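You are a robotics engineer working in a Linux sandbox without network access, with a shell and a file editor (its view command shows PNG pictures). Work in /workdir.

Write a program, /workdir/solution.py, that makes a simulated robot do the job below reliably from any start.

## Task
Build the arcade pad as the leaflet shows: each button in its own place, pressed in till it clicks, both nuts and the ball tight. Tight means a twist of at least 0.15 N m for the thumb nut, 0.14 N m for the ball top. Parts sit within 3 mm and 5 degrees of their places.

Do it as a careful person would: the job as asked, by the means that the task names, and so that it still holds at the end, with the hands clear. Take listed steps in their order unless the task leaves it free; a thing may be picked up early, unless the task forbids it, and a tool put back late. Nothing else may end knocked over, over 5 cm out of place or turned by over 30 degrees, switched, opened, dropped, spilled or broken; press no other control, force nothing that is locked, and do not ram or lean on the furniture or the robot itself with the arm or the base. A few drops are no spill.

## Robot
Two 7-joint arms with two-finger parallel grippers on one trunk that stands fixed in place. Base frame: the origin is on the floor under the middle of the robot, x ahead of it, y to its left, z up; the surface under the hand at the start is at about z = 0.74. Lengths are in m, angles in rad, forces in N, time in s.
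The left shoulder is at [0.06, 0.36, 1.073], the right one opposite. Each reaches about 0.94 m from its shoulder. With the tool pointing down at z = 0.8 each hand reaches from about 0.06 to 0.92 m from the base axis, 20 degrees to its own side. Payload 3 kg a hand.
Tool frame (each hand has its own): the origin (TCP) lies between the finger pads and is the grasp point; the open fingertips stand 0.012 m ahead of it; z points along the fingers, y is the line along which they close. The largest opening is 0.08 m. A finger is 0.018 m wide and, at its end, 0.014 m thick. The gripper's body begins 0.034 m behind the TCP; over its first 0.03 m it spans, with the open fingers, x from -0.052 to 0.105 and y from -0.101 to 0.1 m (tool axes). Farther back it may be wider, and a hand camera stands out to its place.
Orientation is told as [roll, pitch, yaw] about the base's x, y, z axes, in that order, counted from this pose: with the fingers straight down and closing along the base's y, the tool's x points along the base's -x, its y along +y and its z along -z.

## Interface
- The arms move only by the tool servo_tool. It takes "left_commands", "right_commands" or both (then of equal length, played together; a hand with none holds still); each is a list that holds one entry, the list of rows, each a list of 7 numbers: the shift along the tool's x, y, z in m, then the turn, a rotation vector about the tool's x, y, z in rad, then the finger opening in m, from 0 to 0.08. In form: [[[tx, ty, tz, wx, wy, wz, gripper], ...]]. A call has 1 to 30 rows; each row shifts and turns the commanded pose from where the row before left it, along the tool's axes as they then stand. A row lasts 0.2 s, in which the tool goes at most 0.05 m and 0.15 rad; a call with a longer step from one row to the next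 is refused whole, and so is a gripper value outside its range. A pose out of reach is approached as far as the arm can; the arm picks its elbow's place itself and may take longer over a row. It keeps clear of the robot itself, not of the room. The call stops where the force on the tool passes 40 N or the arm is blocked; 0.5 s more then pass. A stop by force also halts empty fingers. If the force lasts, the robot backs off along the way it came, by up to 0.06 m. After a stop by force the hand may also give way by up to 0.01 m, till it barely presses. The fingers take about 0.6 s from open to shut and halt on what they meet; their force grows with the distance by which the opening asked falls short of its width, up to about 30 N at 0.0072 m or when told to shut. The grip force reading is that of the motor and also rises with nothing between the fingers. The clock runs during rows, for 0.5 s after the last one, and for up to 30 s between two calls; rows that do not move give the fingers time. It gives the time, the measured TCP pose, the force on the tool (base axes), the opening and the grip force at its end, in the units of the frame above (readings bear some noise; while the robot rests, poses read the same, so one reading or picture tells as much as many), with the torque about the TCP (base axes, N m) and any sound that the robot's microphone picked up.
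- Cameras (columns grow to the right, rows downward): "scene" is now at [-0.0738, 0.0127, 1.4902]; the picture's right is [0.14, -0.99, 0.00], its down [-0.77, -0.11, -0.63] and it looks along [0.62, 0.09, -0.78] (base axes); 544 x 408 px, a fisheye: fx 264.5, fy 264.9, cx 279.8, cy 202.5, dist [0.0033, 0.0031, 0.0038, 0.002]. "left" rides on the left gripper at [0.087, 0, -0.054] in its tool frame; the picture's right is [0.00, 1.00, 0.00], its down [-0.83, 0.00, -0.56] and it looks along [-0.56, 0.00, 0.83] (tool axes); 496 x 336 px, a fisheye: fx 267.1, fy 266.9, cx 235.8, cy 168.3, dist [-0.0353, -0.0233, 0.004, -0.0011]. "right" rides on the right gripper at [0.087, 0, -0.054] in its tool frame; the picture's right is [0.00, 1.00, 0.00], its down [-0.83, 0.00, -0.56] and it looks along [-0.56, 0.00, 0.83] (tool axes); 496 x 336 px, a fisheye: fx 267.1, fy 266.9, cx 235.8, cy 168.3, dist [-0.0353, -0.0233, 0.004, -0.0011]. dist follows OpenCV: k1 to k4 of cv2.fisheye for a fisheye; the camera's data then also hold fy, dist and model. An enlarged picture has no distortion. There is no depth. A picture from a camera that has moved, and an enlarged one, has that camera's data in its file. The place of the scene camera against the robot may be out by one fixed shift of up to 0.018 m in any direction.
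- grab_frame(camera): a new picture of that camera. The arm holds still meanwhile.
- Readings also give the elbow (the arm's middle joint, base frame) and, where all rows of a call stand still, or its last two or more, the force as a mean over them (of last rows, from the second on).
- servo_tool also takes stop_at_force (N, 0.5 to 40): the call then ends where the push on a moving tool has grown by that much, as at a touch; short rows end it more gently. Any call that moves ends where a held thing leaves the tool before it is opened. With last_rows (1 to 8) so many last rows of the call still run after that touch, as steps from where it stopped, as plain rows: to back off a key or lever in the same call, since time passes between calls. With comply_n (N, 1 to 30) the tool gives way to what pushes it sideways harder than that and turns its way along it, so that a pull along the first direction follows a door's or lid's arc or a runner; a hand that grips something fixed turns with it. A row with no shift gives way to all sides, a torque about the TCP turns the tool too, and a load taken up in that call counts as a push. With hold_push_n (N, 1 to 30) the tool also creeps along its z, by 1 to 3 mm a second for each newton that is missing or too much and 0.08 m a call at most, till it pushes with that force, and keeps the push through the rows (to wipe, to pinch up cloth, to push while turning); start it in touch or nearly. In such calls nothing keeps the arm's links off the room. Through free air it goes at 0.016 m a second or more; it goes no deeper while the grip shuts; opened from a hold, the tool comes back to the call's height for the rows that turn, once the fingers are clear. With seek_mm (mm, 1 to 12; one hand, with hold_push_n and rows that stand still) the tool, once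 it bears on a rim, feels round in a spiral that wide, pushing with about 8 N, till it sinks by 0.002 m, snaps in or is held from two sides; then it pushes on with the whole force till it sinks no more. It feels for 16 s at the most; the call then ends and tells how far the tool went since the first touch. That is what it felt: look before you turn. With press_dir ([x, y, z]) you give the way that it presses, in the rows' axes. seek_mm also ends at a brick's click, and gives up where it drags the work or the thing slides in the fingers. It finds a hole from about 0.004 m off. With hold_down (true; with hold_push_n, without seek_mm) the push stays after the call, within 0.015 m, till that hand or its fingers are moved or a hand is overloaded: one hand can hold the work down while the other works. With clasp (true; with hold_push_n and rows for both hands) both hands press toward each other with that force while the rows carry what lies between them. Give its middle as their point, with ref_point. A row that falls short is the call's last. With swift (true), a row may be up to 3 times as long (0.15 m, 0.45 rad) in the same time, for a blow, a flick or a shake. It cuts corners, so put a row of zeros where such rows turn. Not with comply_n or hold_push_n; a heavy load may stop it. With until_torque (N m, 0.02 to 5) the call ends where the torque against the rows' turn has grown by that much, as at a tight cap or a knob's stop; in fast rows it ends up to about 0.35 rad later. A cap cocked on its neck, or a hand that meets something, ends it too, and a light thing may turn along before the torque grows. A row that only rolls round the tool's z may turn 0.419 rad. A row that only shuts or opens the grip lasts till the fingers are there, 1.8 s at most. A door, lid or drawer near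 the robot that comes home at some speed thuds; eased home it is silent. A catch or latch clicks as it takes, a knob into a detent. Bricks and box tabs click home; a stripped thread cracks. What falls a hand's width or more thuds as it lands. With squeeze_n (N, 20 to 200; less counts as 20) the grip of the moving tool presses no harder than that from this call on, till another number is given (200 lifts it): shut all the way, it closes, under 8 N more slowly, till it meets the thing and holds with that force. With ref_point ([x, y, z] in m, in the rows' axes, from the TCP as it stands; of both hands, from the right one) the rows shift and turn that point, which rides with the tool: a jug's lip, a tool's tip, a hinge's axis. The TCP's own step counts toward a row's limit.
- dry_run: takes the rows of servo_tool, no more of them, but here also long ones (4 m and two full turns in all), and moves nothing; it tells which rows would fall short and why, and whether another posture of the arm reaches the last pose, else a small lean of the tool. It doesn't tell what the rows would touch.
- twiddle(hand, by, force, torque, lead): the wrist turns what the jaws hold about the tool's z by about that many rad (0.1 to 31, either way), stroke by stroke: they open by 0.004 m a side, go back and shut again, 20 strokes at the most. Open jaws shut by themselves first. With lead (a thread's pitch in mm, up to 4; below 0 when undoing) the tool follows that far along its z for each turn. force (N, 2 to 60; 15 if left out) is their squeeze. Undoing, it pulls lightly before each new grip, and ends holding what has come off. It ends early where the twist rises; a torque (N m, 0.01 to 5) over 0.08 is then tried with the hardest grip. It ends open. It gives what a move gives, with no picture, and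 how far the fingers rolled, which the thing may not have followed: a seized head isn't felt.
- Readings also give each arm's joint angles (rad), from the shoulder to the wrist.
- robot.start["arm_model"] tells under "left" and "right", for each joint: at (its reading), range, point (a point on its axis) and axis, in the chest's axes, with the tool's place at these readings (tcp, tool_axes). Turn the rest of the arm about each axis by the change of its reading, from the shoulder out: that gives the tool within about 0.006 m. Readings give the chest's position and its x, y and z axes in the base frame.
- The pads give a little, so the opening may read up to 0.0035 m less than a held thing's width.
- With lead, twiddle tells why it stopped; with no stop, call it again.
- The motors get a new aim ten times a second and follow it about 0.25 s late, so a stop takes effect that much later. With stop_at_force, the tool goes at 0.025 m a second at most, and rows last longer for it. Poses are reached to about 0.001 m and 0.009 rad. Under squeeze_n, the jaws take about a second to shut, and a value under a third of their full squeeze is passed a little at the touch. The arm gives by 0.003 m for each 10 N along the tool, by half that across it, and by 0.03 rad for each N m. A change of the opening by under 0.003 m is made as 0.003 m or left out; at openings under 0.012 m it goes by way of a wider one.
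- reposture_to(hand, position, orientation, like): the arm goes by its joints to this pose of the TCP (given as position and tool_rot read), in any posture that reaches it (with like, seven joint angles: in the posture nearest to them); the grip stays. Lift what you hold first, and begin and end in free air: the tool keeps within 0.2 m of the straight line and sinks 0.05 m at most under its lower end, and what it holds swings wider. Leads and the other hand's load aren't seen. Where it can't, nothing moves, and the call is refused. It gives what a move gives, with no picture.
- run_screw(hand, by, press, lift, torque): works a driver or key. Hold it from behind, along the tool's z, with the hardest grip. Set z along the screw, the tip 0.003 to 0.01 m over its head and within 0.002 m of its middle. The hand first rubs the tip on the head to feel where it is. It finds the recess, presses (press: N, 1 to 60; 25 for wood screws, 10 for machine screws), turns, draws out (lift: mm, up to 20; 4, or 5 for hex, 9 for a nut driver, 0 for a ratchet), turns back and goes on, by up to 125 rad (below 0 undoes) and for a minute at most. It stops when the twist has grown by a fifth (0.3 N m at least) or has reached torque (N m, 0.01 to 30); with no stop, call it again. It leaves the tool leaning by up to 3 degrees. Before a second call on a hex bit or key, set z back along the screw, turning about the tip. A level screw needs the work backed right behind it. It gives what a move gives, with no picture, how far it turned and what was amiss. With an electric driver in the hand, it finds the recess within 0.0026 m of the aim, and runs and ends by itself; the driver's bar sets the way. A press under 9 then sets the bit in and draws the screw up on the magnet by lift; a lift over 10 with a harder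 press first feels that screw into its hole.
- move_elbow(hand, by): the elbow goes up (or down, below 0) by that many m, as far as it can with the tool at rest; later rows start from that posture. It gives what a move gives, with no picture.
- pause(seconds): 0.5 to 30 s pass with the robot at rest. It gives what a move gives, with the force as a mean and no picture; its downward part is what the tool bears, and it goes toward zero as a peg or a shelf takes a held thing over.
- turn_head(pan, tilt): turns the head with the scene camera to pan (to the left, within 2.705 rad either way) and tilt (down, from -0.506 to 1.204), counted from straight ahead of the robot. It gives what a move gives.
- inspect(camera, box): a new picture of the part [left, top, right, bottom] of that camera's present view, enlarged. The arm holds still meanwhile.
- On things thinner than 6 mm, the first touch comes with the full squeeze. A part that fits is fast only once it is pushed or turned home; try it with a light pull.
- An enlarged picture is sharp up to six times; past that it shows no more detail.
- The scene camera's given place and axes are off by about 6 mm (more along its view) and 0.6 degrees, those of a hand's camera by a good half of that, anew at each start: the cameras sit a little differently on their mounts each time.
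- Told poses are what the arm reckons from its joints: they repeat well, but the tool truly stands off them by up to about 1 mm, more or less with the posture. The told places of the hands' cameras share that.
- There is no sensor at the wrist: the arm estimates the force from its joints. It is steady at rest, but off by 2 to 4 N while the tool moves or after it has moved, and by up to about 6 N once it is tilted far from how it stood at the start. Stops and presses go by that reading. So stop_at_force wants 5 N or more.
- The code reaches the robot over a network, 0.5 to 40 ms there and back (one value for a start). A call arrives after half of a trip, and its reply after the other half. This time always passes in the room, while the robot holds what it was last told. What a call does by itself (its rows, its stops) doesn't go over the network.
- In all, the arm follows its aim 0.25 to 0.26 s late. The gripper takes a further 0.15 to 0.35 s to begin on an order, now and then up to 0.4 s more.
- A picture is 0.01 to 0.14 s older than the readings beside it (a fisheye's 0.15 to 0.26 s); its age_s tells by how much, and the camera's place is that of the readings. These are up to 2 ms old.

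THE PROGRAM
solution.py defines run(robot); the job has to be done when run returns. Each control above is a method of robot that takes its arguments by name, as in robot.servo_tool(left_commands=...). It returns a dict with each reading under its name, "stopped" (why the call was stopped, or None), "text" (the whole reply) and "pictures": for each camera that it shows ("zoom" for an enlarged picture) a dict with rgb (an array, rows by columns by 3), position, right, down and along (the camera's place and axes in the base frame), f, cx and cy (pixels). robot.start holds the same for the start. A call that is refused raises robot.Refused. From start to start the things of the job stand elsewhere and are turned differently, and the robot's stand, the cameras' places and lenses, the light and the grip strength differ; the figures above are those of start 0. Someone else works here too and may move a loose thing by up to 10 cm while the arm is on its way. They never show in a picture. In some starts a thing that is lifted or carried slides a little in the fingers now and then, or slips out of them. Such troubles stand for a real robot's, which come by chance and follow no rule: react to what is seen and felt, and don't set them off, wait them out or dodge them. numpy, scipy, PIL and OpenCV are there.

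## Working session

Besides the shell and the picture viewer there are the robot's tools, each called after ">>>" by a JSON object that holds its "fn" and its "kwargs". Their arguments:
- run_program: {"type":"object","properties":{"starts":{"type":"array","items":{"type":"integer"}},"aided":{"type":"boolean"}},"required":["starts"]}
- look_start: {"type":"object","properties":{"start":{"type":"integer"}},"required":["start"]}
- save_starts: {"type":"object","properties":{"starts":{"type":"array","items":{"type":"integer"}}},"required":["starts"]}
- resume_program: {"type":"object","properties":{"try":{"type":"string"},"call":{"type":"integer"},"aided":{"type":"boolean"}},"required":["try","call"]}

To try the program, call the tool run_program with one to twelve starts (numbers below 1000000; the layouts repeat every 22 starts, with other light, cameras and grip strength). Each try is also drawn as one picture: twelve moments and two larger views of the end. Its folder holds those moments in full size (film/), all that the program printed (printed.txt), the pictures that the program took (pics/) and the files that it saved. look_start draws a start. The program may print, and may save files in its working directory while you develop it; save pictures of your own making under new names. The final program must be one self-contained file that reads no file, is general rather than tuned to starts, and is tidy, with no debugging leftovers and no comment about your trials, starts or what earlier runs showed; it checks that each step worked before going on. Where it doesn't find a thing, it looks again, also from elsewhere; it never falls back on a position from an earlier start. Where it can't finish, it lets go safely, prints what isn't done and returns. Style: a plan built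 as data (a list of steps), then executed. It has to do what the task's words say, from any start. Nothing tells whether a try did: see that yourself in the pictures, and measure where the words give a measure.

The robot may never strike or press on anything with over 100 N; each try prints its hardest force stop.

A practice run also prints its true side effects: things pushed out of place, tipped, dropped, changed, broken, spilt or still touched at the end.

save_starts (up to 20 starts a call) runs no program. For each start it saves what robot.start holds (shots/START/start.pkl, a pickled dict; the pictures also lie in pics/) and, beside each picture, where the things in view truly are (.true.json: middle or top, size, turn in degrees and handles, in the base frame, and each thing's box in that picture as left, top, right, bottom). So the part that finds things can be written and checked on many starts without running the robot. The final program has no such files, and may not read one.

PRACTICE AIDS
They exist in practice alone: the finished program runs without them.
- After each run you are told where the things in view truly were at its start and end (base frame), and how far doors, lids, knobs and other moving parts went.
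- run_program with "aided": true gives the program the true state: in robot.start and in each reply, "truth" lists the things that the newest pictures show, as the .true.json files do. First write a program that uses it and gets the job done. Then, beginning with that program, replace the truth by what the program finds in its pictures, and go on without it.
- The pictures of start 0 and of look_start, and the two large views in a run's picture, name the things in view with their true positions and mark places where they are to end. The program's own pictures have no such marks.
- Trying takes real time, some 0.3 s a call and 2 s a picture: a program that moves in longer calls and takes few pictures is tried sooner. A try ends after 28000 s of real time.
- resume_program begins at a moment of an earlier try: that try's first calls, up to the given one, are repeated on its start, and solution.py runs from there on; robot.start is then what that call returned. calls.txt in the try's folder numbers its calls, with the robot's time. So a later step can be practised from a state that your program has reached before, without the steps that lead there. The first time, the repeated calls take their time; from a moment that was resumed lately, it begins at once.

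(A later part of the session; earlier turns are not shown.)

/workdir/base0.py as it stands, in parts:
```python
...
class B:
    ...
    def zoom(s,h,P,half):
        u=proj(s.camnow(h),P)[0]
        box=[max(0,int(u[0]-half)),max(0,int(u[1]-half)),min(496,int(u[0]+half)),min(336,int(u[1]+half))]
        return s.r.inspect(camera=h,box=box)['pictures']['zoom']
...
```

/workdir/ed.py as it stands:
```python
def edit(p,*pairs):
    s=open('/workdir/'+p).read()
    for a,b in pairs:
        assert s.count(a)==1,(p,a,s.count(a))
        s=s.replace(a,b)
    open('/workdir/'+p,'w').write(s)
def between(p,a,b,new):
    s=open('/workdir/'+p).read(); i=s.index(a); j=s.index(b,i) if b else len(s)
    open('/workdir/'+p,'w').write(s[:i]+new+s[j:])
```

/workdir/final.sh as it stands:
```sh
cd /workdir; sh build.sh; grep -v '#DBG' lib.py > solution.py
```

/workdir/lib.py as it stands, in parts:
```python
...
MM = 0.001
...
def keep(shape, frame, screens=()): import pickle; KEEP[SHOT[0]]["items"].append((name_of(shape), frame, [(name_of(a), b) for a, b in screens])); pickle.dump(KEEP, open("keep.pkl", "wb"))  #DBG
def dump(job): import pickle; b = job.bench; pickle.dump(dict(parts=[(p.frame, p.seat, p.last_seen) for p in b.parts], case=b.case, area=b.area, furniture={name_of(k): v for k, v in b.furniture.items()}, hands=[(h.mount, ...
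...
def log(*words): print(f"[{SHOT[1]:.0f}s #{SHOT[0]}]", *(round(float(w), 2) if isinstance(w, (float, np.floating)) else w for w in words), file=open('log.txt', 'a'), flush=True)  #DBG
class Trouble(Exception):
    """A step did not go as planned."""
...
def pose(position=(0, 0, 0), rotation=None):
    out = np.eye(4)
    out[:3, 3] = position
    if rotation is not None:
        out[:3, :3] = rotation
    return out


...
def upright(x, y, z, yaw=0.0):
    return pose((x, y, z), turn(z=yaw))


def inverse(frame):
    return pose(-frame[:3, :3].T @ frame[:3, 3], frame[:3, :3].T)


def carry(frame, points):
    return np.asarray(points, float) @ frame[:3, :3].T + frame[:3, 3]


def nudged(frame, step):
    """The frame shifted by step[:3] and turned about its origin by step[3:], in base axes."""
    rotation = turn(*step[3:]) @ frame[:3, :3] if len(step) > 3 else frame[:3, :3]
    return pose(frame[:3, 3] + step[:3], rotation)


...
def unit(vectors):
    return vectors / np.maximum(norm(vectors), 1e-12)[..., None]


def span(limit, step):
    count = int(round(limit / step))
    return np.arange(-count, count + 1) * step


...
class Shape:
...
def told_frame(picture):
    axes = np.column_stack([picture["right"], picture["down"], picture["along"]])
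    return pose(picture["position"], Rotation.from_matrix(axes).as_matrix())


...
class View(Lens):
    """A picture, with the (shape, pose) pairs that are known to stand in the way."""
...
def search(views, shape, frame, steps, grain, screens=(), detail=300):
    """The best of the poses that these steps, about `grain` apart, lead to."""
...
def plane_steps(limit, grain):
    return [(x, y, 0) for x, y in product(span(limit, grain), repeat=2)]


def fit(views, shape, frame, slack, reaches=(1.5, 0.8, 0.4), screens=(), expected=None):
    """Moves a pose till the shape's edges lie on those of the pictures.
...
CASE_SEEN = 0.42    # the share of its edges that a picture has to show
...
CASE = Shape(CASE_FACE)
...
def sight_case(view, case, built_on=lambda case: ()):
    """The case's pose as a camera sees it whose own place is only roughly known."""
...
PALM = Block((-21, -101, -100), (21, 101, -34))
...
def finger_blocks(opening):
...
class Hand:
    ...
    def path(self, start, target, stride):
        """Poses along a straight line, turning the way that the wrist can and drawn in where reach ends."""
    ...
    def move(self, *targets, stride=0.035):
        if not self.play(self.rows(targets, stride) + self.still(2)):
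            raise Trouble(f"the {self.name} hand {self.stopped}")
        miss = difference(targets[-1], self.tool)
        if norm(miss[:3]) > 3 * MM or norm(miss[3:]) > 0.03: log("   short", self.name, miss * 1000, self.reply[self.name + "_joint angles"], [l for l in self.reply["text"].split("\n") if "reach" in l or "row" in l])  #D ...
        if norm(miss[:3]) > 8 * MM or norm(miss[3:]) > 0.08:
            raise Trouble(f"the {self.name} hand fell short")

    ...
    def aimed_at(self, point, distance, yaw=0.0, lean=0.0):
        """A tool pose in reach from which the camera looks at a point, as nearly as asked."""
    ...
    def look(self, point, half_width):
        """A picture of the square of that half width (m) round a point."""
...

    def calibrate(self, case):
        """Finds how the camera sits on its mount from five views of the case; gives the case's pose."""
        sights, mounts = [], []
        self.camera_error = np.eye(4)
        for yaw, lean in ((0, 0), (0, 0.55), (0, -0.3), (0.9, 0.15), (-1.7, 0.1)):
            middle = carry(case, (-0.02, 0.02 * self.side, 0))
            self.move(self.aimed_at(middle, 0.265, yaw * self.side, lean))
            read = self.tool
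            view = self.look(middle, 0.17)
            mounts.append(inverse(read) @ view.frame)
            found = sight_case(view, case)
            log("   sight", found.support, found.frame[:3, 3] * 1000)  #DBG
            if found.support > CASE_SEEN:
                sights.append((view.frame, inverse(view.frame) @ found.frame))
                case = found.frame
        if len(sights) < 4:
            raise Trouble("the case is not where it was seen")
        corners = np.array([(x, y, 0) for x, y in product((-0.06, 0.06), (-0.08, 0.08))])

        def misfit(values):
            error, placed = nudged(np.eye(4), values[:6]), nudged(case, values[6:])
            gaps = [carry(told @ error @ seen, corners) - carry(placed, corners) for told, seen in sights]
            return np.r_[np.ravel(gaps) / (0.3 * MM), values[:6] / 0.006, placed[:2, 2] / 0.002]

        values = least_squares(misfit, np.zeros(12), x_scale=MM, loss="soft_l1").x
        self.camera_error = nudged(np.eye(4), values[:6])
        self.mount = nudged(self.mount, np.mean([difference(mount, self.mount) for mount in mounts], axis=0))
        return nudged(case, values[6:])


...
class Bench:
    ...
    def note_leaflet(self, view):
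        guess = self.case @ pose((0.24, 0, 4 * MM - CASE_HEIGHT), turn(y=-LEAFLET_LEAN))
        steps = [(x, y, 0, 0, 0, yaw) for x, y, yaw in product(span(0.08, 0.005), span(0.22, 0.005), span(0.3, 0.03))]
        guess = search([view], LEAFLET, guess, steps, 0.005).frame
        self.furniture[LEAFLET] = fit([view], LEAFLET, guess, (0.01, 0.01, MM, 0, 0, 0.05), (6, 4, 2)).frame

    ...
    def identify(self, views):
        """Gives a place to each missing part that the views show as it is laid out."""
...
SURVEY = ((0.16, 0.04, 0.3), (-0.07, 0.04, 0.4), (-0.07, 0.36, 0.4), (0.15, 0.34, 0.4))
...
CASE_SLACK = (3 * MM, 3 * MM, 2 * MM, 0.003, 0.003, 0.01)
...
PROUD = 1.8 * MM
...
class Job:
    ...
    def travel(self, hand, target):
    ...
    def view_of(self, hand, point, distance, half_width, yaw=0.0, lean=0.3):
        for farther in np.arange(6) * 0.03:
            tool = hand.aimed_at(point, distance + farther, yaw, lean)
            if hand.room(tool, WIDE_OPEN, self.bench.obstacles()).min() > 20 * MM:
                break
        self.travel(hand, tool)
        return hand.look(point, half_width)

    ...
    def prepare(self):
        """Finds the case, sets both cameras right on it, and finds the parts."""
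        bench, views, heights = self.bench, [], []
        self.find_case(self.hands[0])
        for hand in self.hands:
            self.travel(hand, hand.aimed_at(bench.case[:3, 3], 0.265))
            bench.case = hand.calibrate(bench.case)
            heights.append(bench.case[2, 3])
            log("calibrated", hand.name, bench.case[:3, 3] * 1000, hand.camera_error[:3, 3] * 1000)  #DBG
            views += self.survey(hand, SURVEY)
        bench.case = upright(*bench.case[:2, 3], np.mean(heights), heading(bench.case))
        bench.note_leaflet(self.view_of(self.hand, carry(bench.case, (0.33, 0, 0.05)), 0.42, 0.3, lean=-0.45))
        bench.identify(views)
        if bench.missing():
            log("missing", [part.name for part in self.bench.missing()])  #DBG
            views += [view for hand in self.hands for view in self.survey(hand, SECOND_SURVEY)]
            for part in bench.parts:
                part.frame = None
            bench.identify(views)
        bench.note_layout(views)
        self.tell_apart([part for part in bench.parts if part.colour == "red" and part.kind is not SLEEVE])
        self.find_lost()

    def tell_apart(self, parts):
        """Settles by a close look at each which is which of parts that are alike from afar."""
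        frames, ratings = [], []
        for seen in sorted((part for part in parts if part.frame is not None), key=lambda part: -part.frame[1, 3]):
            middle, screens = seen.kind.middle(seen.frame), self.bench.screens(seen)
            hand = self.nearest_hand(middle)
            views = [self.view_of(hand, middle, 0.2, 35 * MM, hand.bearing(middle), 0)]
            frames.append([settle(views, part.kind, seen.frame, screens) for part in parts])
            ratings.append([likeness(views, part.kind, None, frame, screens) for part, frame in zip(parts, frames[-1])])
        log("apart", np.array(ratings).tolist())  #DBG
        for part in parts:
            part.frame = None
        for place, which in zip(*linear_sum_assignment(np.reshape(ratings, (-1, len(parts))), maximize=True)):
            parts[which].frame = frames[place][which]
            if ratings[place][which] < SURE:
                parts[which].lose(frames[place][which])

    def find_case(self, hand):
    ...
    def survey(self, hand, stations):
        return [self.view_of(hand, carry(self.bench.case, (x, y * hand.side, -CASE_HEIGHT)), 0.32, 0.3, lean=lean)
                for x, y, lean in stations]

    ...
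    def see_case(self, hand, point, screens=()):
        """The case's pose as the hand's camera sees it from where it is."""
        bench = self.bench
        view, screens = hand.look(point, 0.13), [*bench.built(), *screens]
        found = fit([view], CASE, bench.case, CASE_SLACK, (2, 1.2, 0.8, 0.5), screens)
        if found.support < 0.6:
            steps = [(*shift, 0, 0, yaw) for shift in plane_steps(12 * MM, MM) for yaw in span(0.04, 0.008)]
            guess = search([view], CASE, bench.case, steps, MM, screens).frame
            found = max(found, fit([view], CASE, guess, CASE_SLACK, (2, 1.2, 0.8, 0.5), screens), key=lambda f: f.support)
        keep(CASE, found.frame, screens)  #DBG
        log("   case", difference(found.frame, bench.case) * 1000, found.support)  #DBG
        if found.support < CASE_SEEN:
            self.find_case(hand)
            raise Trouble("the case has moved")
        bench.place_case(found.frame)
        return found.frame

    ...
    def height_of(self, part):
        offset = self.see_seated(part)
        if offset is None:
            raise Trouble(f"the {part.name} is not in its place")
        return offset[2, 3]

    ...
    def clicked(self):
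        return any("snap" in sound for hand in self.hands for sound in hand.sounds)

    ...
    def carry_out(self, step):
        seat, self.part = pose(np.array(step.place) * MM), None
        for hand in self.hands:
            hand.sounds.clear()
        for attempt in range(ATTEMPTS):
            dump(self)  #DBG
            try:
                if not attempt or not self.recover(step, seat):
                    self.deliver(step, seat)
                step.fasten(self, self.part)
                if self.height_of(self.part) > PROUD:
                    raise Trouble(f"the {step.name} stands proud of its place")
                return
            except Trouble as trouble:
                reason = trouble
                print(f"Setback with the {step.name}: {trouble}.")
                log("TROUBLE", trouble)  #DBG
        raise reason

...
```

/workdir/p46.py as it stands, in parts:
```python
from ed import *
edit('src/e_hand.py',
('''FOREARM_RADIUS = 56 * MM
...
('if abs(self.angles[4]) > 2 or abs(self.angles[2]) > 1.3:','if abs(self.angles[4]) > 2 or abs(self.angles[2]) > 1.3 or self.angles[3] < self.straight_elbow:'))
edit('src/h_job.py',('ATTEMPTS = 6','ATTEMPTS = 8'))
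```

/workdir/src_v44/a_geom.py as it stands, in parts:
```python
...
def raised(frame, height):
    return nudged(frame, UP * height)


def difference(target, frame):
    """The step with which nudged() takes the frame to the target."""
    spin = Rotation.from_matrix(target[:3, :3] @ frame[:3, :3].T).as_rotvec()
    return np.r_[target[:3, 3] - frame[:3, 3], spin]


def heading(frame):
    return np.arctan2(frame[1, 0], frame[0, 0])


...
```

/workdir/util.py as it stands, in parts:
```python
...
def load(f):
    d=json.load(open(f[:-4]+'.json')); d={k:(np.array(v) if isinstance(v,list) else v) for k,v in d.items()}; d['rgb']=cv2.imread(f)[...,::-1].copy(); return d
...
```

```bash
cd /workdir; L=runs/048_start71/log.txt; n=$(grep -n "TROUBLE" $L | head -1 | cut -d: -f1); sed -n "$((n-36)),$((n-25))p" $L | cut -c1-150; nproc; cat > t52.py <<'E'
from util import *
import lib, sys
from multiprocessing import Pool
def calib_views(d):
    K=pickle.load(open(d+'/keep.pkl','rb'))
    F=sorted(glob.glob(d+'/pics/*zoom.png'),key=lambda f:int(f.split('/')[-1].split('_')[0]))
    first=[int(l.split('#')[1].split(']')[0]) for l in open(d+'/log.txt') if 'calibrated' in l][:2]
    out=[]
    for n in first:
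        vs=[]
        for k in range(n-4,n+1):
            p=load(F[k-1]); vs.append(View(p,told_frame(p),[(Shape(PALM,*finger_blocks(.08)),K[k]['tool'])]))
        out.append(vs)
    return out
def work(d):
    import re
    l=[l for l in open(d+'/log.txt') if 'case?' in l and float(l.split()[-1])>.5][0]
    v=[float(x) for x in re.search(r'case\? \[([^\]]*)\]',l).group(1).split()]; case=upright(*np.array(v)*MM,float(l.split()[-2]))
    res=[]
    for vs in calib_views(d):
        fs=[]
        for v in vs: f=sight_case(v,case); case=f.frame; fs.append(f)
        res.append(fs)
    return d,res
if __name__=='__main__':
    D=[d for d in sorted(glob.glob('runs/039_*')+glob.glob('runs/04[0-9]_*')) if os.path.exists(d+'/keep.pkl') and os.path.exists(d+'/log.txt') and sum('calibrated' in l for l in open(d+'/log.txt'))==2]
    with Pool(4) as P: pickle.dump(dict(P.map(work,D)),open('sights.pkl','wb'))
    print(len(D))
E
time python3 t52.py
```

```text
[1098s #135] large green button right effort 2.82 lean 0.0 from [ 0.85 -0.34] 
[1127s #135]    short left [ 3.1  0.8  1.2 -0.   2.  -4. ] [-0.047, -0.38, -0.349, 2.499, -0.15, 1.005, -0.288] []
[1134s #136]    pick [-0.02  0.32  0.57 -0.   -0.    0.  ] 0.84
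[1143s #136]    grip 31.8 [ 0.49 -0.23  0.1   2.95  2.07 -4.24]
[1150s #137]    load [ 0.19  0.9  -0.03] 0.94
[1150s #138]    case [ 0.26  0.58  0.91 -1.5   0.15 -4.19] 0.81
[1150s #138]    off [-0.32 -0.22 31.87 -1.2  -1.33  9.79]
[1152s #139]    load [ 0.05  0.06 -0.05] 0.91
[1152s #140]    case [ 0.13 -0.21  0.81 -1.47 -0.41 -0.35] 0.76
[1152s #140]    off [-0.44  1.03 24.45  7.72 -2.05  1.25]
[1156s #140]    in (0, 0) 18.6 [-0.8  1.7  2.1] 
[1158s #141]    load [-0.05  0.   -0.04] 0.96
2
19
real	1m11.376s
user	2m12.802s
sys	0m1.720s
```

```bash
cd /workdir; cat pics.py | head -20; cat > t53.py <<'E'
from t52 import *
S=pickle.load(open('sights.pkl','rb'))
corners = np.array([(x, y, 0) for x, y in product((-0.06, 0.06), (-0.08, 0.08))])
def solve(sights,case,loss='soft_l1'):
    def misfit(values):
        error, placed = nudged(np.eye(4), values[:6]), nudged(case, values[6:])
        g = [carry(told @ error @ seen, corners) - carry(placed, corners) for told, seen in sights]
        return np.r_[np.ravel(g) / (0.3 * MM), values[:6] / 0.006, placed[:2, 2] / 0.002]
    r=least_squares(misfit, np.zeros(12), x_scale=MM, loss=loss); v=r.x
    return nudged(np.eye(4), v[:6]), nudged(case, v[6:]), np.sqrt((r.fun[:-8].reshape(len(sights),-1)**2).mean(1))*.3
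def work2(d):
    out=[]
    for vs,fs in zip(calib_views(d),S[d]):
        case=fs[-1].frame; e,c,r=solve([(v.frame,inverse(v.frame)@f.frame) for v,f in zip(vs,fs)],case)
        o=[round(c[2,3]*1000,1),'sup',np.round([f.support for f in fs],2),'res',r.round(1)]
        for it in range(2):
            f2=[]
            for v in vs:
                guess=v.frame@inverse(v.frame@e)@c
                f2.append(max((fit([v],CASE,nudged(guess,unit(guess[:3,3]-v.eye)*dz),(0.01,0.01,0.01,0.02,0.02,0.03),(1.2,0.8,0.8)) for dz in span(4*MM,2*MM)),key=lambda f:f.support))
            e,c,r=solve([(v.frame,inverse(v.frame)@f.frame) for v,f in zip(vs,f2)],c)
        o+=['->',round(c[2,3]*1000,1),np.round([f.support for f in f2],2),r.round(1)]
        out.append(d[5:]+' '+' '.join(map(str,o)))
    return out
if __name__=='__main__':
    with Pool(2) as P:
        for o in P.map(work2,list(S)): print('\n'.join(o))
E
time python3 t53.py
```

```text
import sys,glob,cv2,numpy as np
run=sys.argv[1]; F=sorted(glob.glob(f'/workdir/runs/{run}/pics/*zoom.png'),key=lambda f:int(f.split('/')[-1].split('_')[0]))
ims=[cv2.resize(cv2.imread(F[int(n)-1]),(400,400))[::-1,::-1] for n in sys.argv[2:]]; c=min(4,len(ims)); ims+=[ims[0]*0]*(-len(ims)%c)
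cv2.imwrite('/workdir/m.png',np.vstack([np.hstack(ims[i:i+c]) for i in range(0,len(ims),c)]))
041_start34 788.9 sup [0.85 0.95 0.81 0.92 0.83] res [0.2 0.2 0.2 0.3 0.2] -> 788.9 [0.9  0.96 0.81 0.91 0.85] [0.2 0.1 0.2 0.2 0.1]
041_start34 789.7 sup [0.81 0.85 0.78 0.85 0.81] res [0.2 0.2 0.1 0.2 0.1] -> 790.8 [0.85 0.84 0.8  0.85 0.78] [0.5 0.2 0.2 0.1 0.1]
041_start37 791.2 sup [0.99 0.99 0.93 0.99 0.92] res [0.2 0.1 0.1 0.1 0.2] -> 791.2 [0.99 0.99 0.93 0.99 0.92] [0.2 0.1 0.1 0.  0.2]
041_start37 791.0 sup [0.99 1.   0.91 0.98 0.95] res [0.2 0.1 0.1 0.1 0. ] -> 791.0 [0.99 0.99 0.91 0.99 0.97] [0.2 0.1 0.1 0.1 0. ]
045_start41 791.5 sup [0.89 0.92 0.73 0.91 0.81] res [0.3 0.2 0.7 0.2 0.3] -> 790.8 [0.84 0.95 0.71 0.93 0.82] [0.3 0.2 0.5 0.3 0.1]
045_start41 790.9 sup [0.99 0.97 0.93 0.97 0.95] res [0.1 0.1 0.1 0.1 0.2] -> 790.9 [0.99 0.98 0.93 0.97 0.95] [0.1 0.1 0.1 0.1 0.2]
046_start54 791.5 sup [0.96 1.   0.91 0.97 0.94] res [0.2 0.1 0.1 0.1 0.2] -> 791.4 [0.97 1.   0.91 0.99 0.94] [0.2 0.1 0.1 0.1 0.2]
046_start54 791.3 sup [0.86 0.9  0.8  0.92 0.82] res [0.2 0.1 0.2 0.2 0.2] -> 790.4 [0.86 0.9  0.82 0.93 0.86] [0.3 0.1 0.1 0.1 0.1]
046_start56 790.8 sup [0.96 0.99 0.88 0.98 0.92] res [0.  0.3 0.2 0.3 0.1] -> 790.7 [0.96 0.99 0.88 0.99 0.93] [0.1 0.3 0.2 0.3 0.1]
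046_start56 791.1 sup [0.99 1.   0.9  0.98 0.95] res [0.1 0.2 0.2 0.2 0.1] -> 791.1 [0.99 1.   0.91 0.98 0.98] [0.1 0.2 0.2 0.2 0.1]
046_start59 792.3 sup [0.99 0.99 0.94 0.98 0.93] res [0.1 0.1 0.3 0.2 0.2] -> 792.2 [0.99 0.99 0.94 0.99 0.93] [0.1 0.1 0.3 0.2 0.1]
046_start59 791.5 sup [0.89 0.97 0.78 0.95 0.86] res [0.1 0.2 0.3 0.2 0.1] -> 790.4 [0.93 0.98 0.79 0.95 0.88] [0.1 0.1 0.3 0.2 0.2]
046_start63 790.0 sup [0.92 0.97 0.83 0.96 0.88] res [0.1 0.2 0.1 0.1 0.2] -> 791.3 [0.93 0.98 0.84 0.98 0.88] [0.1 0.1 0.2 0.1 0.1]
046_start63 790.5 sup [0.98 0.99 0.89 0.99 0.96] res [0.3 0.2 0.2 0.2 0.1] -> 791.1 [0.98 0.99 0.92 0.99 0.96] [0.2 0.2 0.2 0.2 0.1]
048_start66 794.3 sup [0.88 0.95 0.77 0.94 0.91] res [0.2 0.2 0.3 0.2 0.3] -> 793.7 [0.87 0.95 0.77 0.98 0.91] [0.1 0.2 0.2 0.1 0.3]
048_start66 790.4 sup [0.98 0.99 0.91 0.99 0.98] res [0.1 0.2 0.1 0.1 0.1] -> 790.4 [0.99 0.99 0.91 0.99 0.98] [0.1 0.2 0.1 0.1 0.1]
048_start67 791.1 sup [0.95 0.99 0.9  0.99 0.93] res [0.1 0.2 0.2 0.1 0.1] -> 791.1 [0.96 0.99 0.9  0.99 0.93] [0.1 0.2 0.2 0.1 0.1]
048_start67 790.5 sup [0.98 0.97 0.93 0.98 0.92] res [0.  0.2 0.2 0.1 0.1] -> 790.5 [0.98 0.97 0.93 0.98 0.92] [0.  0.2 0.2 0.1 0.1]
048_start68 790.2 sup [0.9  0.97 0.87 0.96 0.9 ] res [0.2 0.3 0.4 0.2 0.3] -> 790.9 [0.9  0.98 0.86 0.97 0.93] [0.1 0.2 0.2 0.2 0.2]
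048_start68 790.5 sup [0.98 0.99 0.96 0.95 0.96] res [0.1 0.1 0.1 0.2 0.1] -> 790.6 [0.97 0.99 0.96 0.96 0.93] [0.1 0.1 0.1 0.2 0.1]
048_start69 790.7 sup [0.88 0.96 0.74 0.9  0.87] res [0.2 0.1 0.1 0.2 0.2] -> 791.9 [0.87 0.96 0.78 0.94 0.87] [0.3 0.3 0.1 0.2 0.1]
048_start69 790.8 sup [0.99 0.98 0.92 0.98 0.94] res [0.2 0.2 0.1 0.1 0.1] -> 790.8 [0.99 0.98 0.92 0.98 0.95] [0.2 0.2 0.1 0.1 0.1]
048_start70 791.0 sup [0.89 0.88 0.77 0.91 0.8 ] res [0.1 0.1 0.2 0.1 0. ] -> 790.6 [0.89 0.89 0.79 0.94 0.81] [0.1 0.2 0.1 0.1 0.1]
048_start70 790.8 sup [0.99 0.99 0.95 0.97 0.95] res [0.2 0.2 0.2 0.2 0.1] -> 790.8 [0.99 0.99 0.95 0.97 0.95] [0.2 0.2 0.2 0.2 0.1]
048_start71 791.6 sup [0.78 0.91 0.72 0.87 0.84] res [0.2 0.3 0.2 0.1 0.1] -> 790.7 [0.81 0.92 0.71 0.92 0.88] [0.2 0.2 0.3 0.2 0.2]
048_start71 790.8 sup [0.99 1.   0.92 0.99 0.95] res [0.1 0.1 0.1 0.1 0.1] -> 790.7 [0.99 1.   0.92 0.99 0.95] [0.1 0.1 0.1 0.1 0.1]
048_start72 791.7 sup [1.   0.99 0.95 0.97 0.93] res [0.1 0.2 0.1 0.1 0. ] -> 791.7 [1.   0.99 0.95 0.97 0.93] [0.1 0.2 0.1 0.1 0. ]
048_start72 791.0 sup [0.98 0.98 0.91 0.97 0.95] res [0.1 0.1 0.1 0.3 0. ] -> 791.1 [0.98 0.98 0.92 0.97 0.96] [0.1 0.1 0.1 0.3 0. ]
048_start73 790.0 sup [0.95 0.97 0.84 0.97 0.93] res [0.3 0.4 0.2 0.1 0.1] -> 790.5 [0.96 0.97 0.84 0.99 0.92] [0.2 0.4 0.2 0.1 0.1]
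048_start73 790.4 sup [0.99 1.   0.92 0.99 0.98] res [0.  0.1 0.2 0.  0.2] -> 790.5 [0.99 1.   0.92 0.99 0.98] [0.  0.1 0.2 0.  0.2]
048_start74 791.8 sup [0.97 0.98 0.89 0.99 0.91] res [0.1 0.1 0.1 0.2 0.1] -> 792.2 [0.97 0.98 0.9  0.99 0.91] [0.1 0.1 0.1 0.2 0.1]
048_start74 791.1 sup [0.99 0.98 0.94 0.98 0.95] res [0.1 0.3 0.2 0.1 0.1] -> 791.1 [0.99 0.98 0.94 0.98 0.95] [0.1 0.3 0.2 0.1 0.1]
048_start75 790.8 sup [0.86 0.95 0.83 0.92 0.85] res [0.3 0.1 0.1 0.1 0.2] -> 790.5 [0.89 0.95 0.83 0.94 0.86] [0.3 0.1 0.1 0.1 0.1]
048_start75 791.4 sup [0.99 0.96 0.93 0.95 0.93] res [0.1 0.2 0.1 0.1 0.1] -> 791.4 [1.   0.96 0.93 0.95 0.93] [0.1 0.2 0.1 0.1 0.1]
048_start76 790.6 sup [0.74 0.8  0.75 0.75 0.78] res [0.3 0.3 0.3 0.1 0.3] -> 789.6 [0.78 0.81 0.74 0.77 0.78] [0.2 0.3 0.1 0.4 0.2]
048_start76 791.1 sup [0.73 0.78 0.81 0.81 0.73] res [0.3 0.4 0.2 0.1 0.3] -> 791.3 [0.81 0.79 0.77 0.81 0.76] [0.5 0.3 0.3 0.3 0.2]
048_start77 789.8 sup [0.98 0.99 0.93 0.99 0.94] res [0.1 0.1 0.1 0.1 0.1] -> 789.9 [0.97 0.99 0.93 0.99 0.94] [0.1 0.1 0.1 0.1 0.1]
048_start77 789.8 sup [0.94 0.95 0.9  0.96 0.95] res [0.1 0.1 0.2 0.1 0.1] -> 789.8 [0.97 0.95 0.9  0.96 0.97] [0.1 0.1 0.2 0.1 0.1]
real	0m17.330s
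user	0m31.061s
sys	0m0.471s
```

```bash
cd /workdir; cat > t54.py <<'E'
from t52 import *
S=pickle.load(open('sights.pkl','rb'))
corners = np.array([(x, y, 0) for x, y in product((-0.06, 0.06), (-0.08, 0.08))])
def joint(sights,case,a,b,zs):
    def misfit(values):
        placed=nudged(case,values[:6]); out=[placed[:2,2]/.002]
        for own,v in zip(sights,values[6:].reshape(-1,9)):
            error=nudged(np.eye(4),v[:6]); out+=[v[:6]/.006,v[6:]/(MM,MM,zs*MM)]
            out+=[np.ravel(carry(told@error@seen,corners)+v[6:]-carry(placed,corners))/((a+b*(1-s))*MM) for told,seen,s in own]
        return np.concatenate(out)
    v=least_squares(misfit,np.zeros(24),x_scale=MM,loss='soft_l1').x
    return nudged(case,v[:6]),v[6:].reshape(2,9)
if __name__=='__main__':
  D={d:[[(v.frame,inverse(v.frame)@f.frame,f.support) for v,f in zip(vs,fs)] for vs,fs in zip(calib_views(d),S[d])] for d in S}
  for a,b,zs in ((.3,0,.4),(.15,2,.4),(.15,4,.4),(.15,2,.2)):
    r=[joint(D[d],S[d][1][0].frame,a,b,zs) for d in S]; z=np.array([c[2,3]*1000 for c,_ in r])
    print(a,b,zs,z.round(1),z.std().round(2),'dz',np.abs([v[:,8] for _,v in r]).max().round(5))
  d='runs/048_start66'; c,v=joint(D[d],S[d][1][0].frame,.15,2,.4); print(c[:3,3],v*1000)
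E
python3 t54.py; python3 pics.py 048_start71 138 140 144 161
```

```text
0.3 0 0.4 [789.4 791.1 791.1 791.3 791.  791.8 790.3 792.2 790.8 790.4 790.7 790.8 791.2 791.4 790.2 791.4 791.1 791.  789.8] 0.64 dz 0.00159
0.15 2 0.4 [789.6 791.2 790.8 791.3 791.  791.9 790.6 791.8 790.9 790.5 790.8 790.8 791.  791.3 790.4 791.5 791.3 790.9 789.9] 0.56 dz 0.00119
0.15 4 0.4 [789.6 791.3 790.8 791.2 791.  791.9 790.9 791.5 790.9 790.5 790.9 790.8 790.9 791.3 790.4 791.5 791.4 790.9 790. ] 0.53 dz 0.00077
0.15 2 0.2 [789.6 791.2 790.8 791.3 791.  791.9 790.6 791.4 790.9 790.5 790.8 790.8 790.9 791.3 790.4 791.4 791.4 790.9 789.9] 0.53 dz 0.00071
[0.665 0.07  0.792] [[-1.184 -0.39  -5.384 -1.871  3.531 -3.573 -0.107  0.552 -1.195]
 [-2.604 -0.162  2.273 -2.297 -5.577 -1.885  0.107 -0.552  1.195]]
```

View /workdir/m.png

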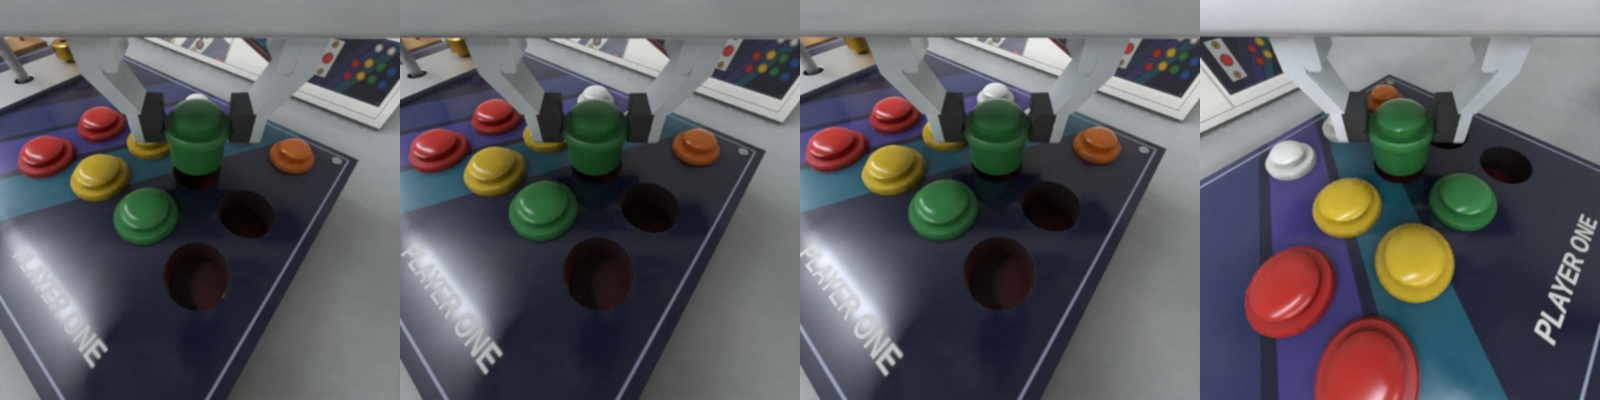

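```bash
cd /workdir; grep -n "DBG" src/a_geom.py | cut -c1-260; cat > t55.py <<'E'
from util import *
import sys
from multiprocessing import Pool
def work(d):
    K=pickle.load(open(d+'/keep.pkl','rb'))
    F=sorted(glob.glob(d+'/pics/*zoom.png'),key=lambda f:int(f.split('/')[-1].split('_')[0])); out=[]; z=None
    import re
    z=np.mean([float(re.search(r'\[([^\]]*)\]',l.split('calibrated')[1]).group(1).split()[2]) for l in open(d+'/log.txt') if 'calibrated' in l])*MM
    ks=[int(l.split('#')[1].split(']')[0]) for l in open(d+'/log.txt') if '   case [' in l and float(l.split()[-1])<.72][::2][:9]
    for k in ks:
        it=K[k]['items'][0]; v=View(load(F[k-1]),K[k]['frame'],[(Shape(PALM,*finger_blocks(K[k]['width'])),K[k]['tool'])])
        old,scr=it[1],it[2]; case=upright(*old[:2,3],z,heading(old))
        fitted=lambda g: fit([v],CASE,g,CASE_SLACK,(2,1.2,.8,.5),scr)
        steps=[(*s,0,0,y) for s in plane_steps(12*MM,MM) for y in span(.04,.008)]
        r=[fitted(case)]+[fitted(search([v],CASE,raised(case,dz),steps,MM,scr).frame) for dz in span(2*MM,2*MM)]
        out.append(f'{d[5:]} {k} '+' | '.join(f'{f.support:.2f} {np.round(difference(f.frame,case)[:3]*1000,1)}' for f in r))
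    return out
if __name__=='__main__':
    with Pool(2) as P:
        for o in P.map(work,['runs/048_start66','runs/045_start41','runs/048_start76']): print('\n'.join(o))
E
time python3 t55.py
```

```text
20:SHOT = [0, 0.0]; KEEP = {}  #DBG
21:def name_of(thing): return next((k for k, v in globals().items() if v is thing or getattr(v, "shape", None) is thing), None)  #DBG
22:def keep(shape, frame, screens=()): import pickle; KEEP[SHOT[0]]["items"].append((name_of(shape), frame, [(name_of(a), b) for a, b in screens])); pickle.dump(KEEP, open("keep.pkl", "wb"))  #DBG
23:def dump(job): import pickle; b = job.bench; pickle.dump(dict(parts=[(p.frame, p.seat, p.last_seen) for p in b.parts], case=b.case, area=b.area, furniture={name_of(k): v for k, v in b.furniture.items()}, hands=[(h.mount, h.camera_error) for h in job.hands],
24:np.set_printoptions(suppress=True, linewidth=200, precision=2)  #DBG
25:def log(*words): print(f"[{SHOT[1]:.0f}s #{SHOT[0]}]", *(round(float(w), 2) if isinstance(w, (float, np.floating)) else w for w in words), file=open('log.txt', 'a'), flush=True)  #DBGmultiprocessing.pool.RemoteTraceback: 
"""
Traceback (most recent call last):
  File "/workdir/t55.py", line 15, in work
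    r=[fitted(case)]+[fitted(search([v],CASE,raised(case,dz),steps,MM,scr).frame) for dz in span(2*MM,2*MM)]
       ~~~~~~^^^^^^
  File "/workdir/t55.py", line 13, in <lambda>
    fitted=lambda g: fit([v],CASE,g,CASE_SLACK,(2,1.2,.8,.5),scr)
                     ~~~^^^^^^^^^^^^^^^^^^^^^^^^^^^^^^^^^^^^^^^^^
  File "/workdir/lib.py", line 460, in fit
    rows = view.edges(shape, frame, screens)
  File "/workdir/lib.py", line 365, in edges
    return rows[self.sees(carry(frame, rows[:, :3]), [(shape, frame), *screens])]
                ~~~~~~~~~^^^^^^^^^^^^^^^^^^^^^^^^^^^^^^^^^^^^^^^^^^^^^^^^^^^^^^^
  File "/workdir/lib.py", line 359, in sees
    seen[seen] = ~shape.hides(carry(back, points[seen]), carry(back, self.eye))
                  ^^^^^^^^^^^
AttributeError: 'str' object has no attribute 'hides'
"""

The above exception was the direct cause of the following exception:

Traceback (most recent call last):
  File "/workdir/t55.py", line 20, in <module>
    for o in P.map(work,['runs/048_start66','runs/045_start41','runs/048_start76']): print('\n'.join(o))
             ~~~~~^^^^^^^^^^^^^^^^^^^^^^^^^^^^^^^^^^^^^^^^^^^^^^^^^^^^^^^^^^^^^^^^^
AttributeError: 'str' object has no attribute 'hides'

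real	0m0.615s
user	0m0.728s
sys	0m0.064s
```

```bash
cd /workdir; sed -i 's/old,scr=it\[1\],it\[2\];/old,scr=it[1],[(getattr(globals()[a],"shape",globals()[a]),b) for a,b in it[2] if a];/' t55.py; time python3 t55.py
```

```text
048_start66 35 0.61 [-0.  -0.  -1.7] | 0.63 [ 0.   0.  -1.7] | 0.47 [ 0.3 -1.   0.4] | 0.40 [-0.1 -3.2  2.1]
048_start66 78 0.68 [-0.  -0.   2.1] | 0.30 [-0.8  2.5 -1. ] | 0.72 [-0.  -0.   2.4] | 0.84 [-0.3 -0.1  2.7]
048_start66 87 0.58 [ 0.7  1.7 -0.4] | 0.44 [-0.1  1.9 -0.5] | 0.72 [-0.2 -0.   2. ] | 0.87 [-0.5 -0.1  2.8]
048_start66 102 0.58 [ 0.4 -0.1  1.1] | 0.35 [ 3.7 -0.8 -1. ] | 0.64 [0.2 0.  1.8] | 0.73 [-0.3  0.1  2.2]
048_start66 134 0.50 [ 0.  -0.   0.1] | 0.36 [ 3.5  0.7 -1.8] | 0.79 [ 1.  -0.4  2.2] | 0.78 [ 1.  -0.4  2.2]
048_start66 138 0.58 [-0.   0.   0.2] | 0.36 [ 3.1  1.  -2.3] | 0.58 [-0.   0.   0.2] | 0.83 [ 1.1 -0.3  2.4]
048_start66 142 0.50 [0.  0.  0.2] | 0.36 [ 3.5  0.7 -1.8] | 0.49 [-0.2 -0.  -0.3] | 0.78 [ 0.8 -0.4  2.2]
048_start66 146 0.50 [-0.   0.   0.1] | 0.50 [ 4.1  0.3 -1. ] | 0.50 [-0.   0.   0.1] | 0.77 [ 0.9 -0.4  2.1]
048_start66 150 0.54 [-0.   0.   0.1] | 0.35 [ 3.1  1.  -2.2] | 0.54 [-0.   0.   0.1] | 0.83 [ 1.1 -0.3  2.4]
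045_start41 41 0.66 [-0.  -0.  -0.4] | 0.67 [ 0.  -0.  -0.4] | 0.66 [-0.  -0.  -0.4] | 0.38 [-0.4 -1.8  1.9]
045_start41 166 0.64 [ 0.  -0.   0.8] | 0.38 [ 1.4  1.6 -1.8] | 0.64 [ 0.  -0.   0.8] | 0.66 [ 0.  -0.   0.8]
045_start41 172 0.62 [0.  0.  0.8] | 0.45 [ 1.5  0.9 -2.2] | 0.62 [0.  0.  0.8] | 0.62 [-0.4 -0.2  1.2]
045_start41 175 0.64 [0.1 0.  0.3] | 0.57 [ 2.4  0.5 -1.3] | 0.65 [-0.9 -0.2  0.7] | 0.63 [-1.4 -0.2  1.7]
048_start76 65 0.66 [-0.  -0.   0.1] | 0.57 [ 0.4 -4.3 -1.8] | 0.66 [-0.  -0.   0.1] | 0.55 [-0.2  2.7  1. ]
048_start76 172 0.67 [-0.3  0.2 -0.3] | 0.62 [-0.8  0.6 -1.4] | 0.67 [-0.3  0.2 -0.3] | 0.64 [ 0.  -0.   0.8]
real	0m4.878s
user	0m7.736s
sys	0m0.113s
```

```bash
cd /workdir; cat > p47.py <<'E'
from ed import *
between('src/e_hand.py','    def calibrate(self, case):','','''    def sight_round(self, case):
        """Looks at the case from five sides; gives each view's told frame with the fit of the case in it."""
        sights, mounts = [], []
        self.camera_error = np.eye(4)
        for yaw, lean in ((0, 0), (0, 0.55), (0, -0.3), (0.9, 0.15), (-1.7, 0.1)):
            middle = carry(case, (-0.02, 0.02 * self.side, 0))
            self.move(self.aimed_at(middle, 0.265, yaw * self.side, lean))
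            read = self.tool
            view = self.look(middle, 0.17)
            mounts.append(inverse(read) @ view.frame)
            found = sight_case(view, case)
            log("   sight", found.support, found.frame[:3, 3] * 1000)  #DBG
            if found.support > CASE_SEEN:
                sights.append((view.frame, found))
                case = found.frame
        if len(sights) < 4:
            raise Trouble("the case is not where it was seen")
        self.mount = nudged(self.mount, np.mean([difference(mount, self.mount) for mount in mounts], axis=0))
        return sights


def calibrate(sights, case):
    """Finds how each hand's camera sits on its mount from that hand's sights of the case; gives the case's pose."""
    corners = np.array([(x, y, 0) for x, y in product((-0.06, 0.06), (-0.08, 0.08))])

    def misfit(values):
        placed = nudged(case, values[:6])
        misses = [placed[:2, 2] / 0.002]
        for own, errors in zip(sights.values(), values[6:].reshape(-1, 9)):
            camera_error, arm_error = nudged(np.eye(4), errors[:6]), errors[6:]
            misses += [errors[:6] / 0.006, arm_error / (MM, MM, 0.2 * MM)]
            for told, found in own:
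                seen = carry(told @ camera_error @ inverse(told) @ found.frame, corners) + arm_error
                misses.append(np.ravel(seen - carry(placed, corners)) / (0.15 * MM + 3 * MM * (1 - found.support)))
        return np.concatenate(misses)

    values = least_squares(misfit, np.zeros(6 + 9 * len(sights)), x_scale=MM, loss="soft_l1").x
    for hand, errors in zip(sights, values[6:].reshape(-1, 9)):
        hand.camera_error = nudged(np.eye(4), errors[:6])
    case = nudged(case, values[:6])
    return upright(*case[:3, 3], heading(case))


''')
between('src/h_job.py','        bench, views, heights = self.bench, [], []','        bench.identify(views)\n        if bench.missing','''        bench, sights = self.bench, {}
        self.find_case(self.hands[0])
        for hand in self.hands:
            self.travel(hand, hand.aimed_at(bench.case[:3, 3], 0.265))
            sights[hand] = hand.sight_round(bench.case)
            bench.case = calibrate(sights, bench.case)
            log("calibrated", hand.name, bench.case[:3, 3] * 1000, hand.camera_error[:3, 3] * 1000)  #DBG
        bench.note_leaflet(self.view_of(self.hand, carry(bench.case, (0.33, 0, 0.05)), 0.42, 0.3, lean=-0.45))
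        views = [view for hand in reversed(self.hands) for view in self.survey(hand, SURVEY)]
''')
edit('src/h_job.py',
('key=lambda part: -part.frame[1, 3]','key=lambda part: part.frame[1, 3]'),
('''        found = fit([view], CASE, bench.case, CASE_SLACK, (2, 1.2, 0.8, 0.5), screens)
        if found.support < 0.6:
''','''
        def fitted(guess):
            return fit([view], CASE, guess, CASE_SLACK, (2, 1.2, 0.8, 0.5), screens)

        found = fitted(bench.case)
        if found.support < 0.75:
'''),
('''            guess = search([view], CASE, bench.case, steps, MM, screens).frame
            found = max(found, fit([view], CASE, guess, CASE_SLACK, (2, 1.2, 0.8, 0.5), screens), key=lambda f: f.support)
''','''            guesses = [search([view], CASE, raised(bench.case, rise), steps, MM, screens).frame for rise in span(2 * MM, 2 * MM)]
            found = max(found, *map(fitted, guesses), key=lambda option: option.support)
'''),
('if self.height_of(self.part) > PROUD:','if self.height_of(self.part) > (2 * PROUD if self.clicked() else PROUD):'))
E
PYTHONPATH=. python3 p47.py; cat build.sh; sh final.sh; python3 lint.py | tail -2; sh build.sh; cp lib.py solution.py; grep -n "def calibrate" -B4 lib.py | head; grep -n "the work$\|what stands where" -B3 lib.py | head -12
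cat > t56.py <<'E'
from t52 import *
S=pickle.load(open('sights.pkl','rb'))
class H: pass
for d in list(S)[::3]+['runs/048_start66']:
    s={H():[(v.frame,f) for v,f in zip(vs,fs)] for vs,fs in zip(calib_views(d),S[d])}
    c=calibrate(s,upright(*S[d][0][0].frame[:3,3],0)); print(d,c[:3,3]*1000,[h.camera_error[:3,3]*1000 for h in s])
E
python3 t56.py
```

```text
cd /workdir; cat src/[a-z]_*.py > lib.py
[]
blank3 []
918-        self.mount = nudged(self.mount, np.mean([difference(mount, self.mount) for mount in mounts], axis=0))
919-        return sights
920-
921-
922:def calibrate(sights, case):
941-    return upright(*case[:3, 3], heading(case))
942-
943-
944:# ---------------------------------------------------------------- what stands where
--
1536-    return [*ends, target]
1537-
1538-
1539:# ---------------------------------------------------------------- the work
runs/041_start34 [715.187  70.532 789.624] [array([-2.457, -2.301,  0.606]), array([-2.764,  1.572, -6.324])]
runs/046_start54 [665.145 169.685 791.261] [array([ 0.239,  0.561, -1.34 ]), array([ 3.599,  4.472, -4.404])]
runs/046_start63 [764.645  70.368 790.852] [array([ 1.462,  0.05 , -2.078]), array([ 3.274, -1.894, -2.391])]
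runs/048_start68 [714.806  19.612 790.484] [array([0.668, 1.179, 0.747]), array([ 1.183,  1.503, -2.025])]
runs/048_start71 [665.108  20.415 790.861] [array([ 1.111,  1.526, -5.076]), array([ 0.117, -0.426,  0.951])]
runs/048_start74 [665.539 118.774 791.363] [array([5.731, 3.154, 2.734]), array([0.904, 0.45 , 6.596])]
runs/048_start77 [664.742 120.67  789.943] [array([2.131, 0.568, 4.68 ]), array([-2.622, -2.661,  7.364])]
runs/048_start66 [664.72   69.503 791.107] [array([-1.21 , -1.032, -3.977]), array([-2.623, -0.112,  2.145])]
```

```bash
cd /workdir; sh final.sh; cp solution.py final_v45.py; sh build.sh; cp lib.py solution.py; cp -r src src_v45
```

```text
(no output)
```

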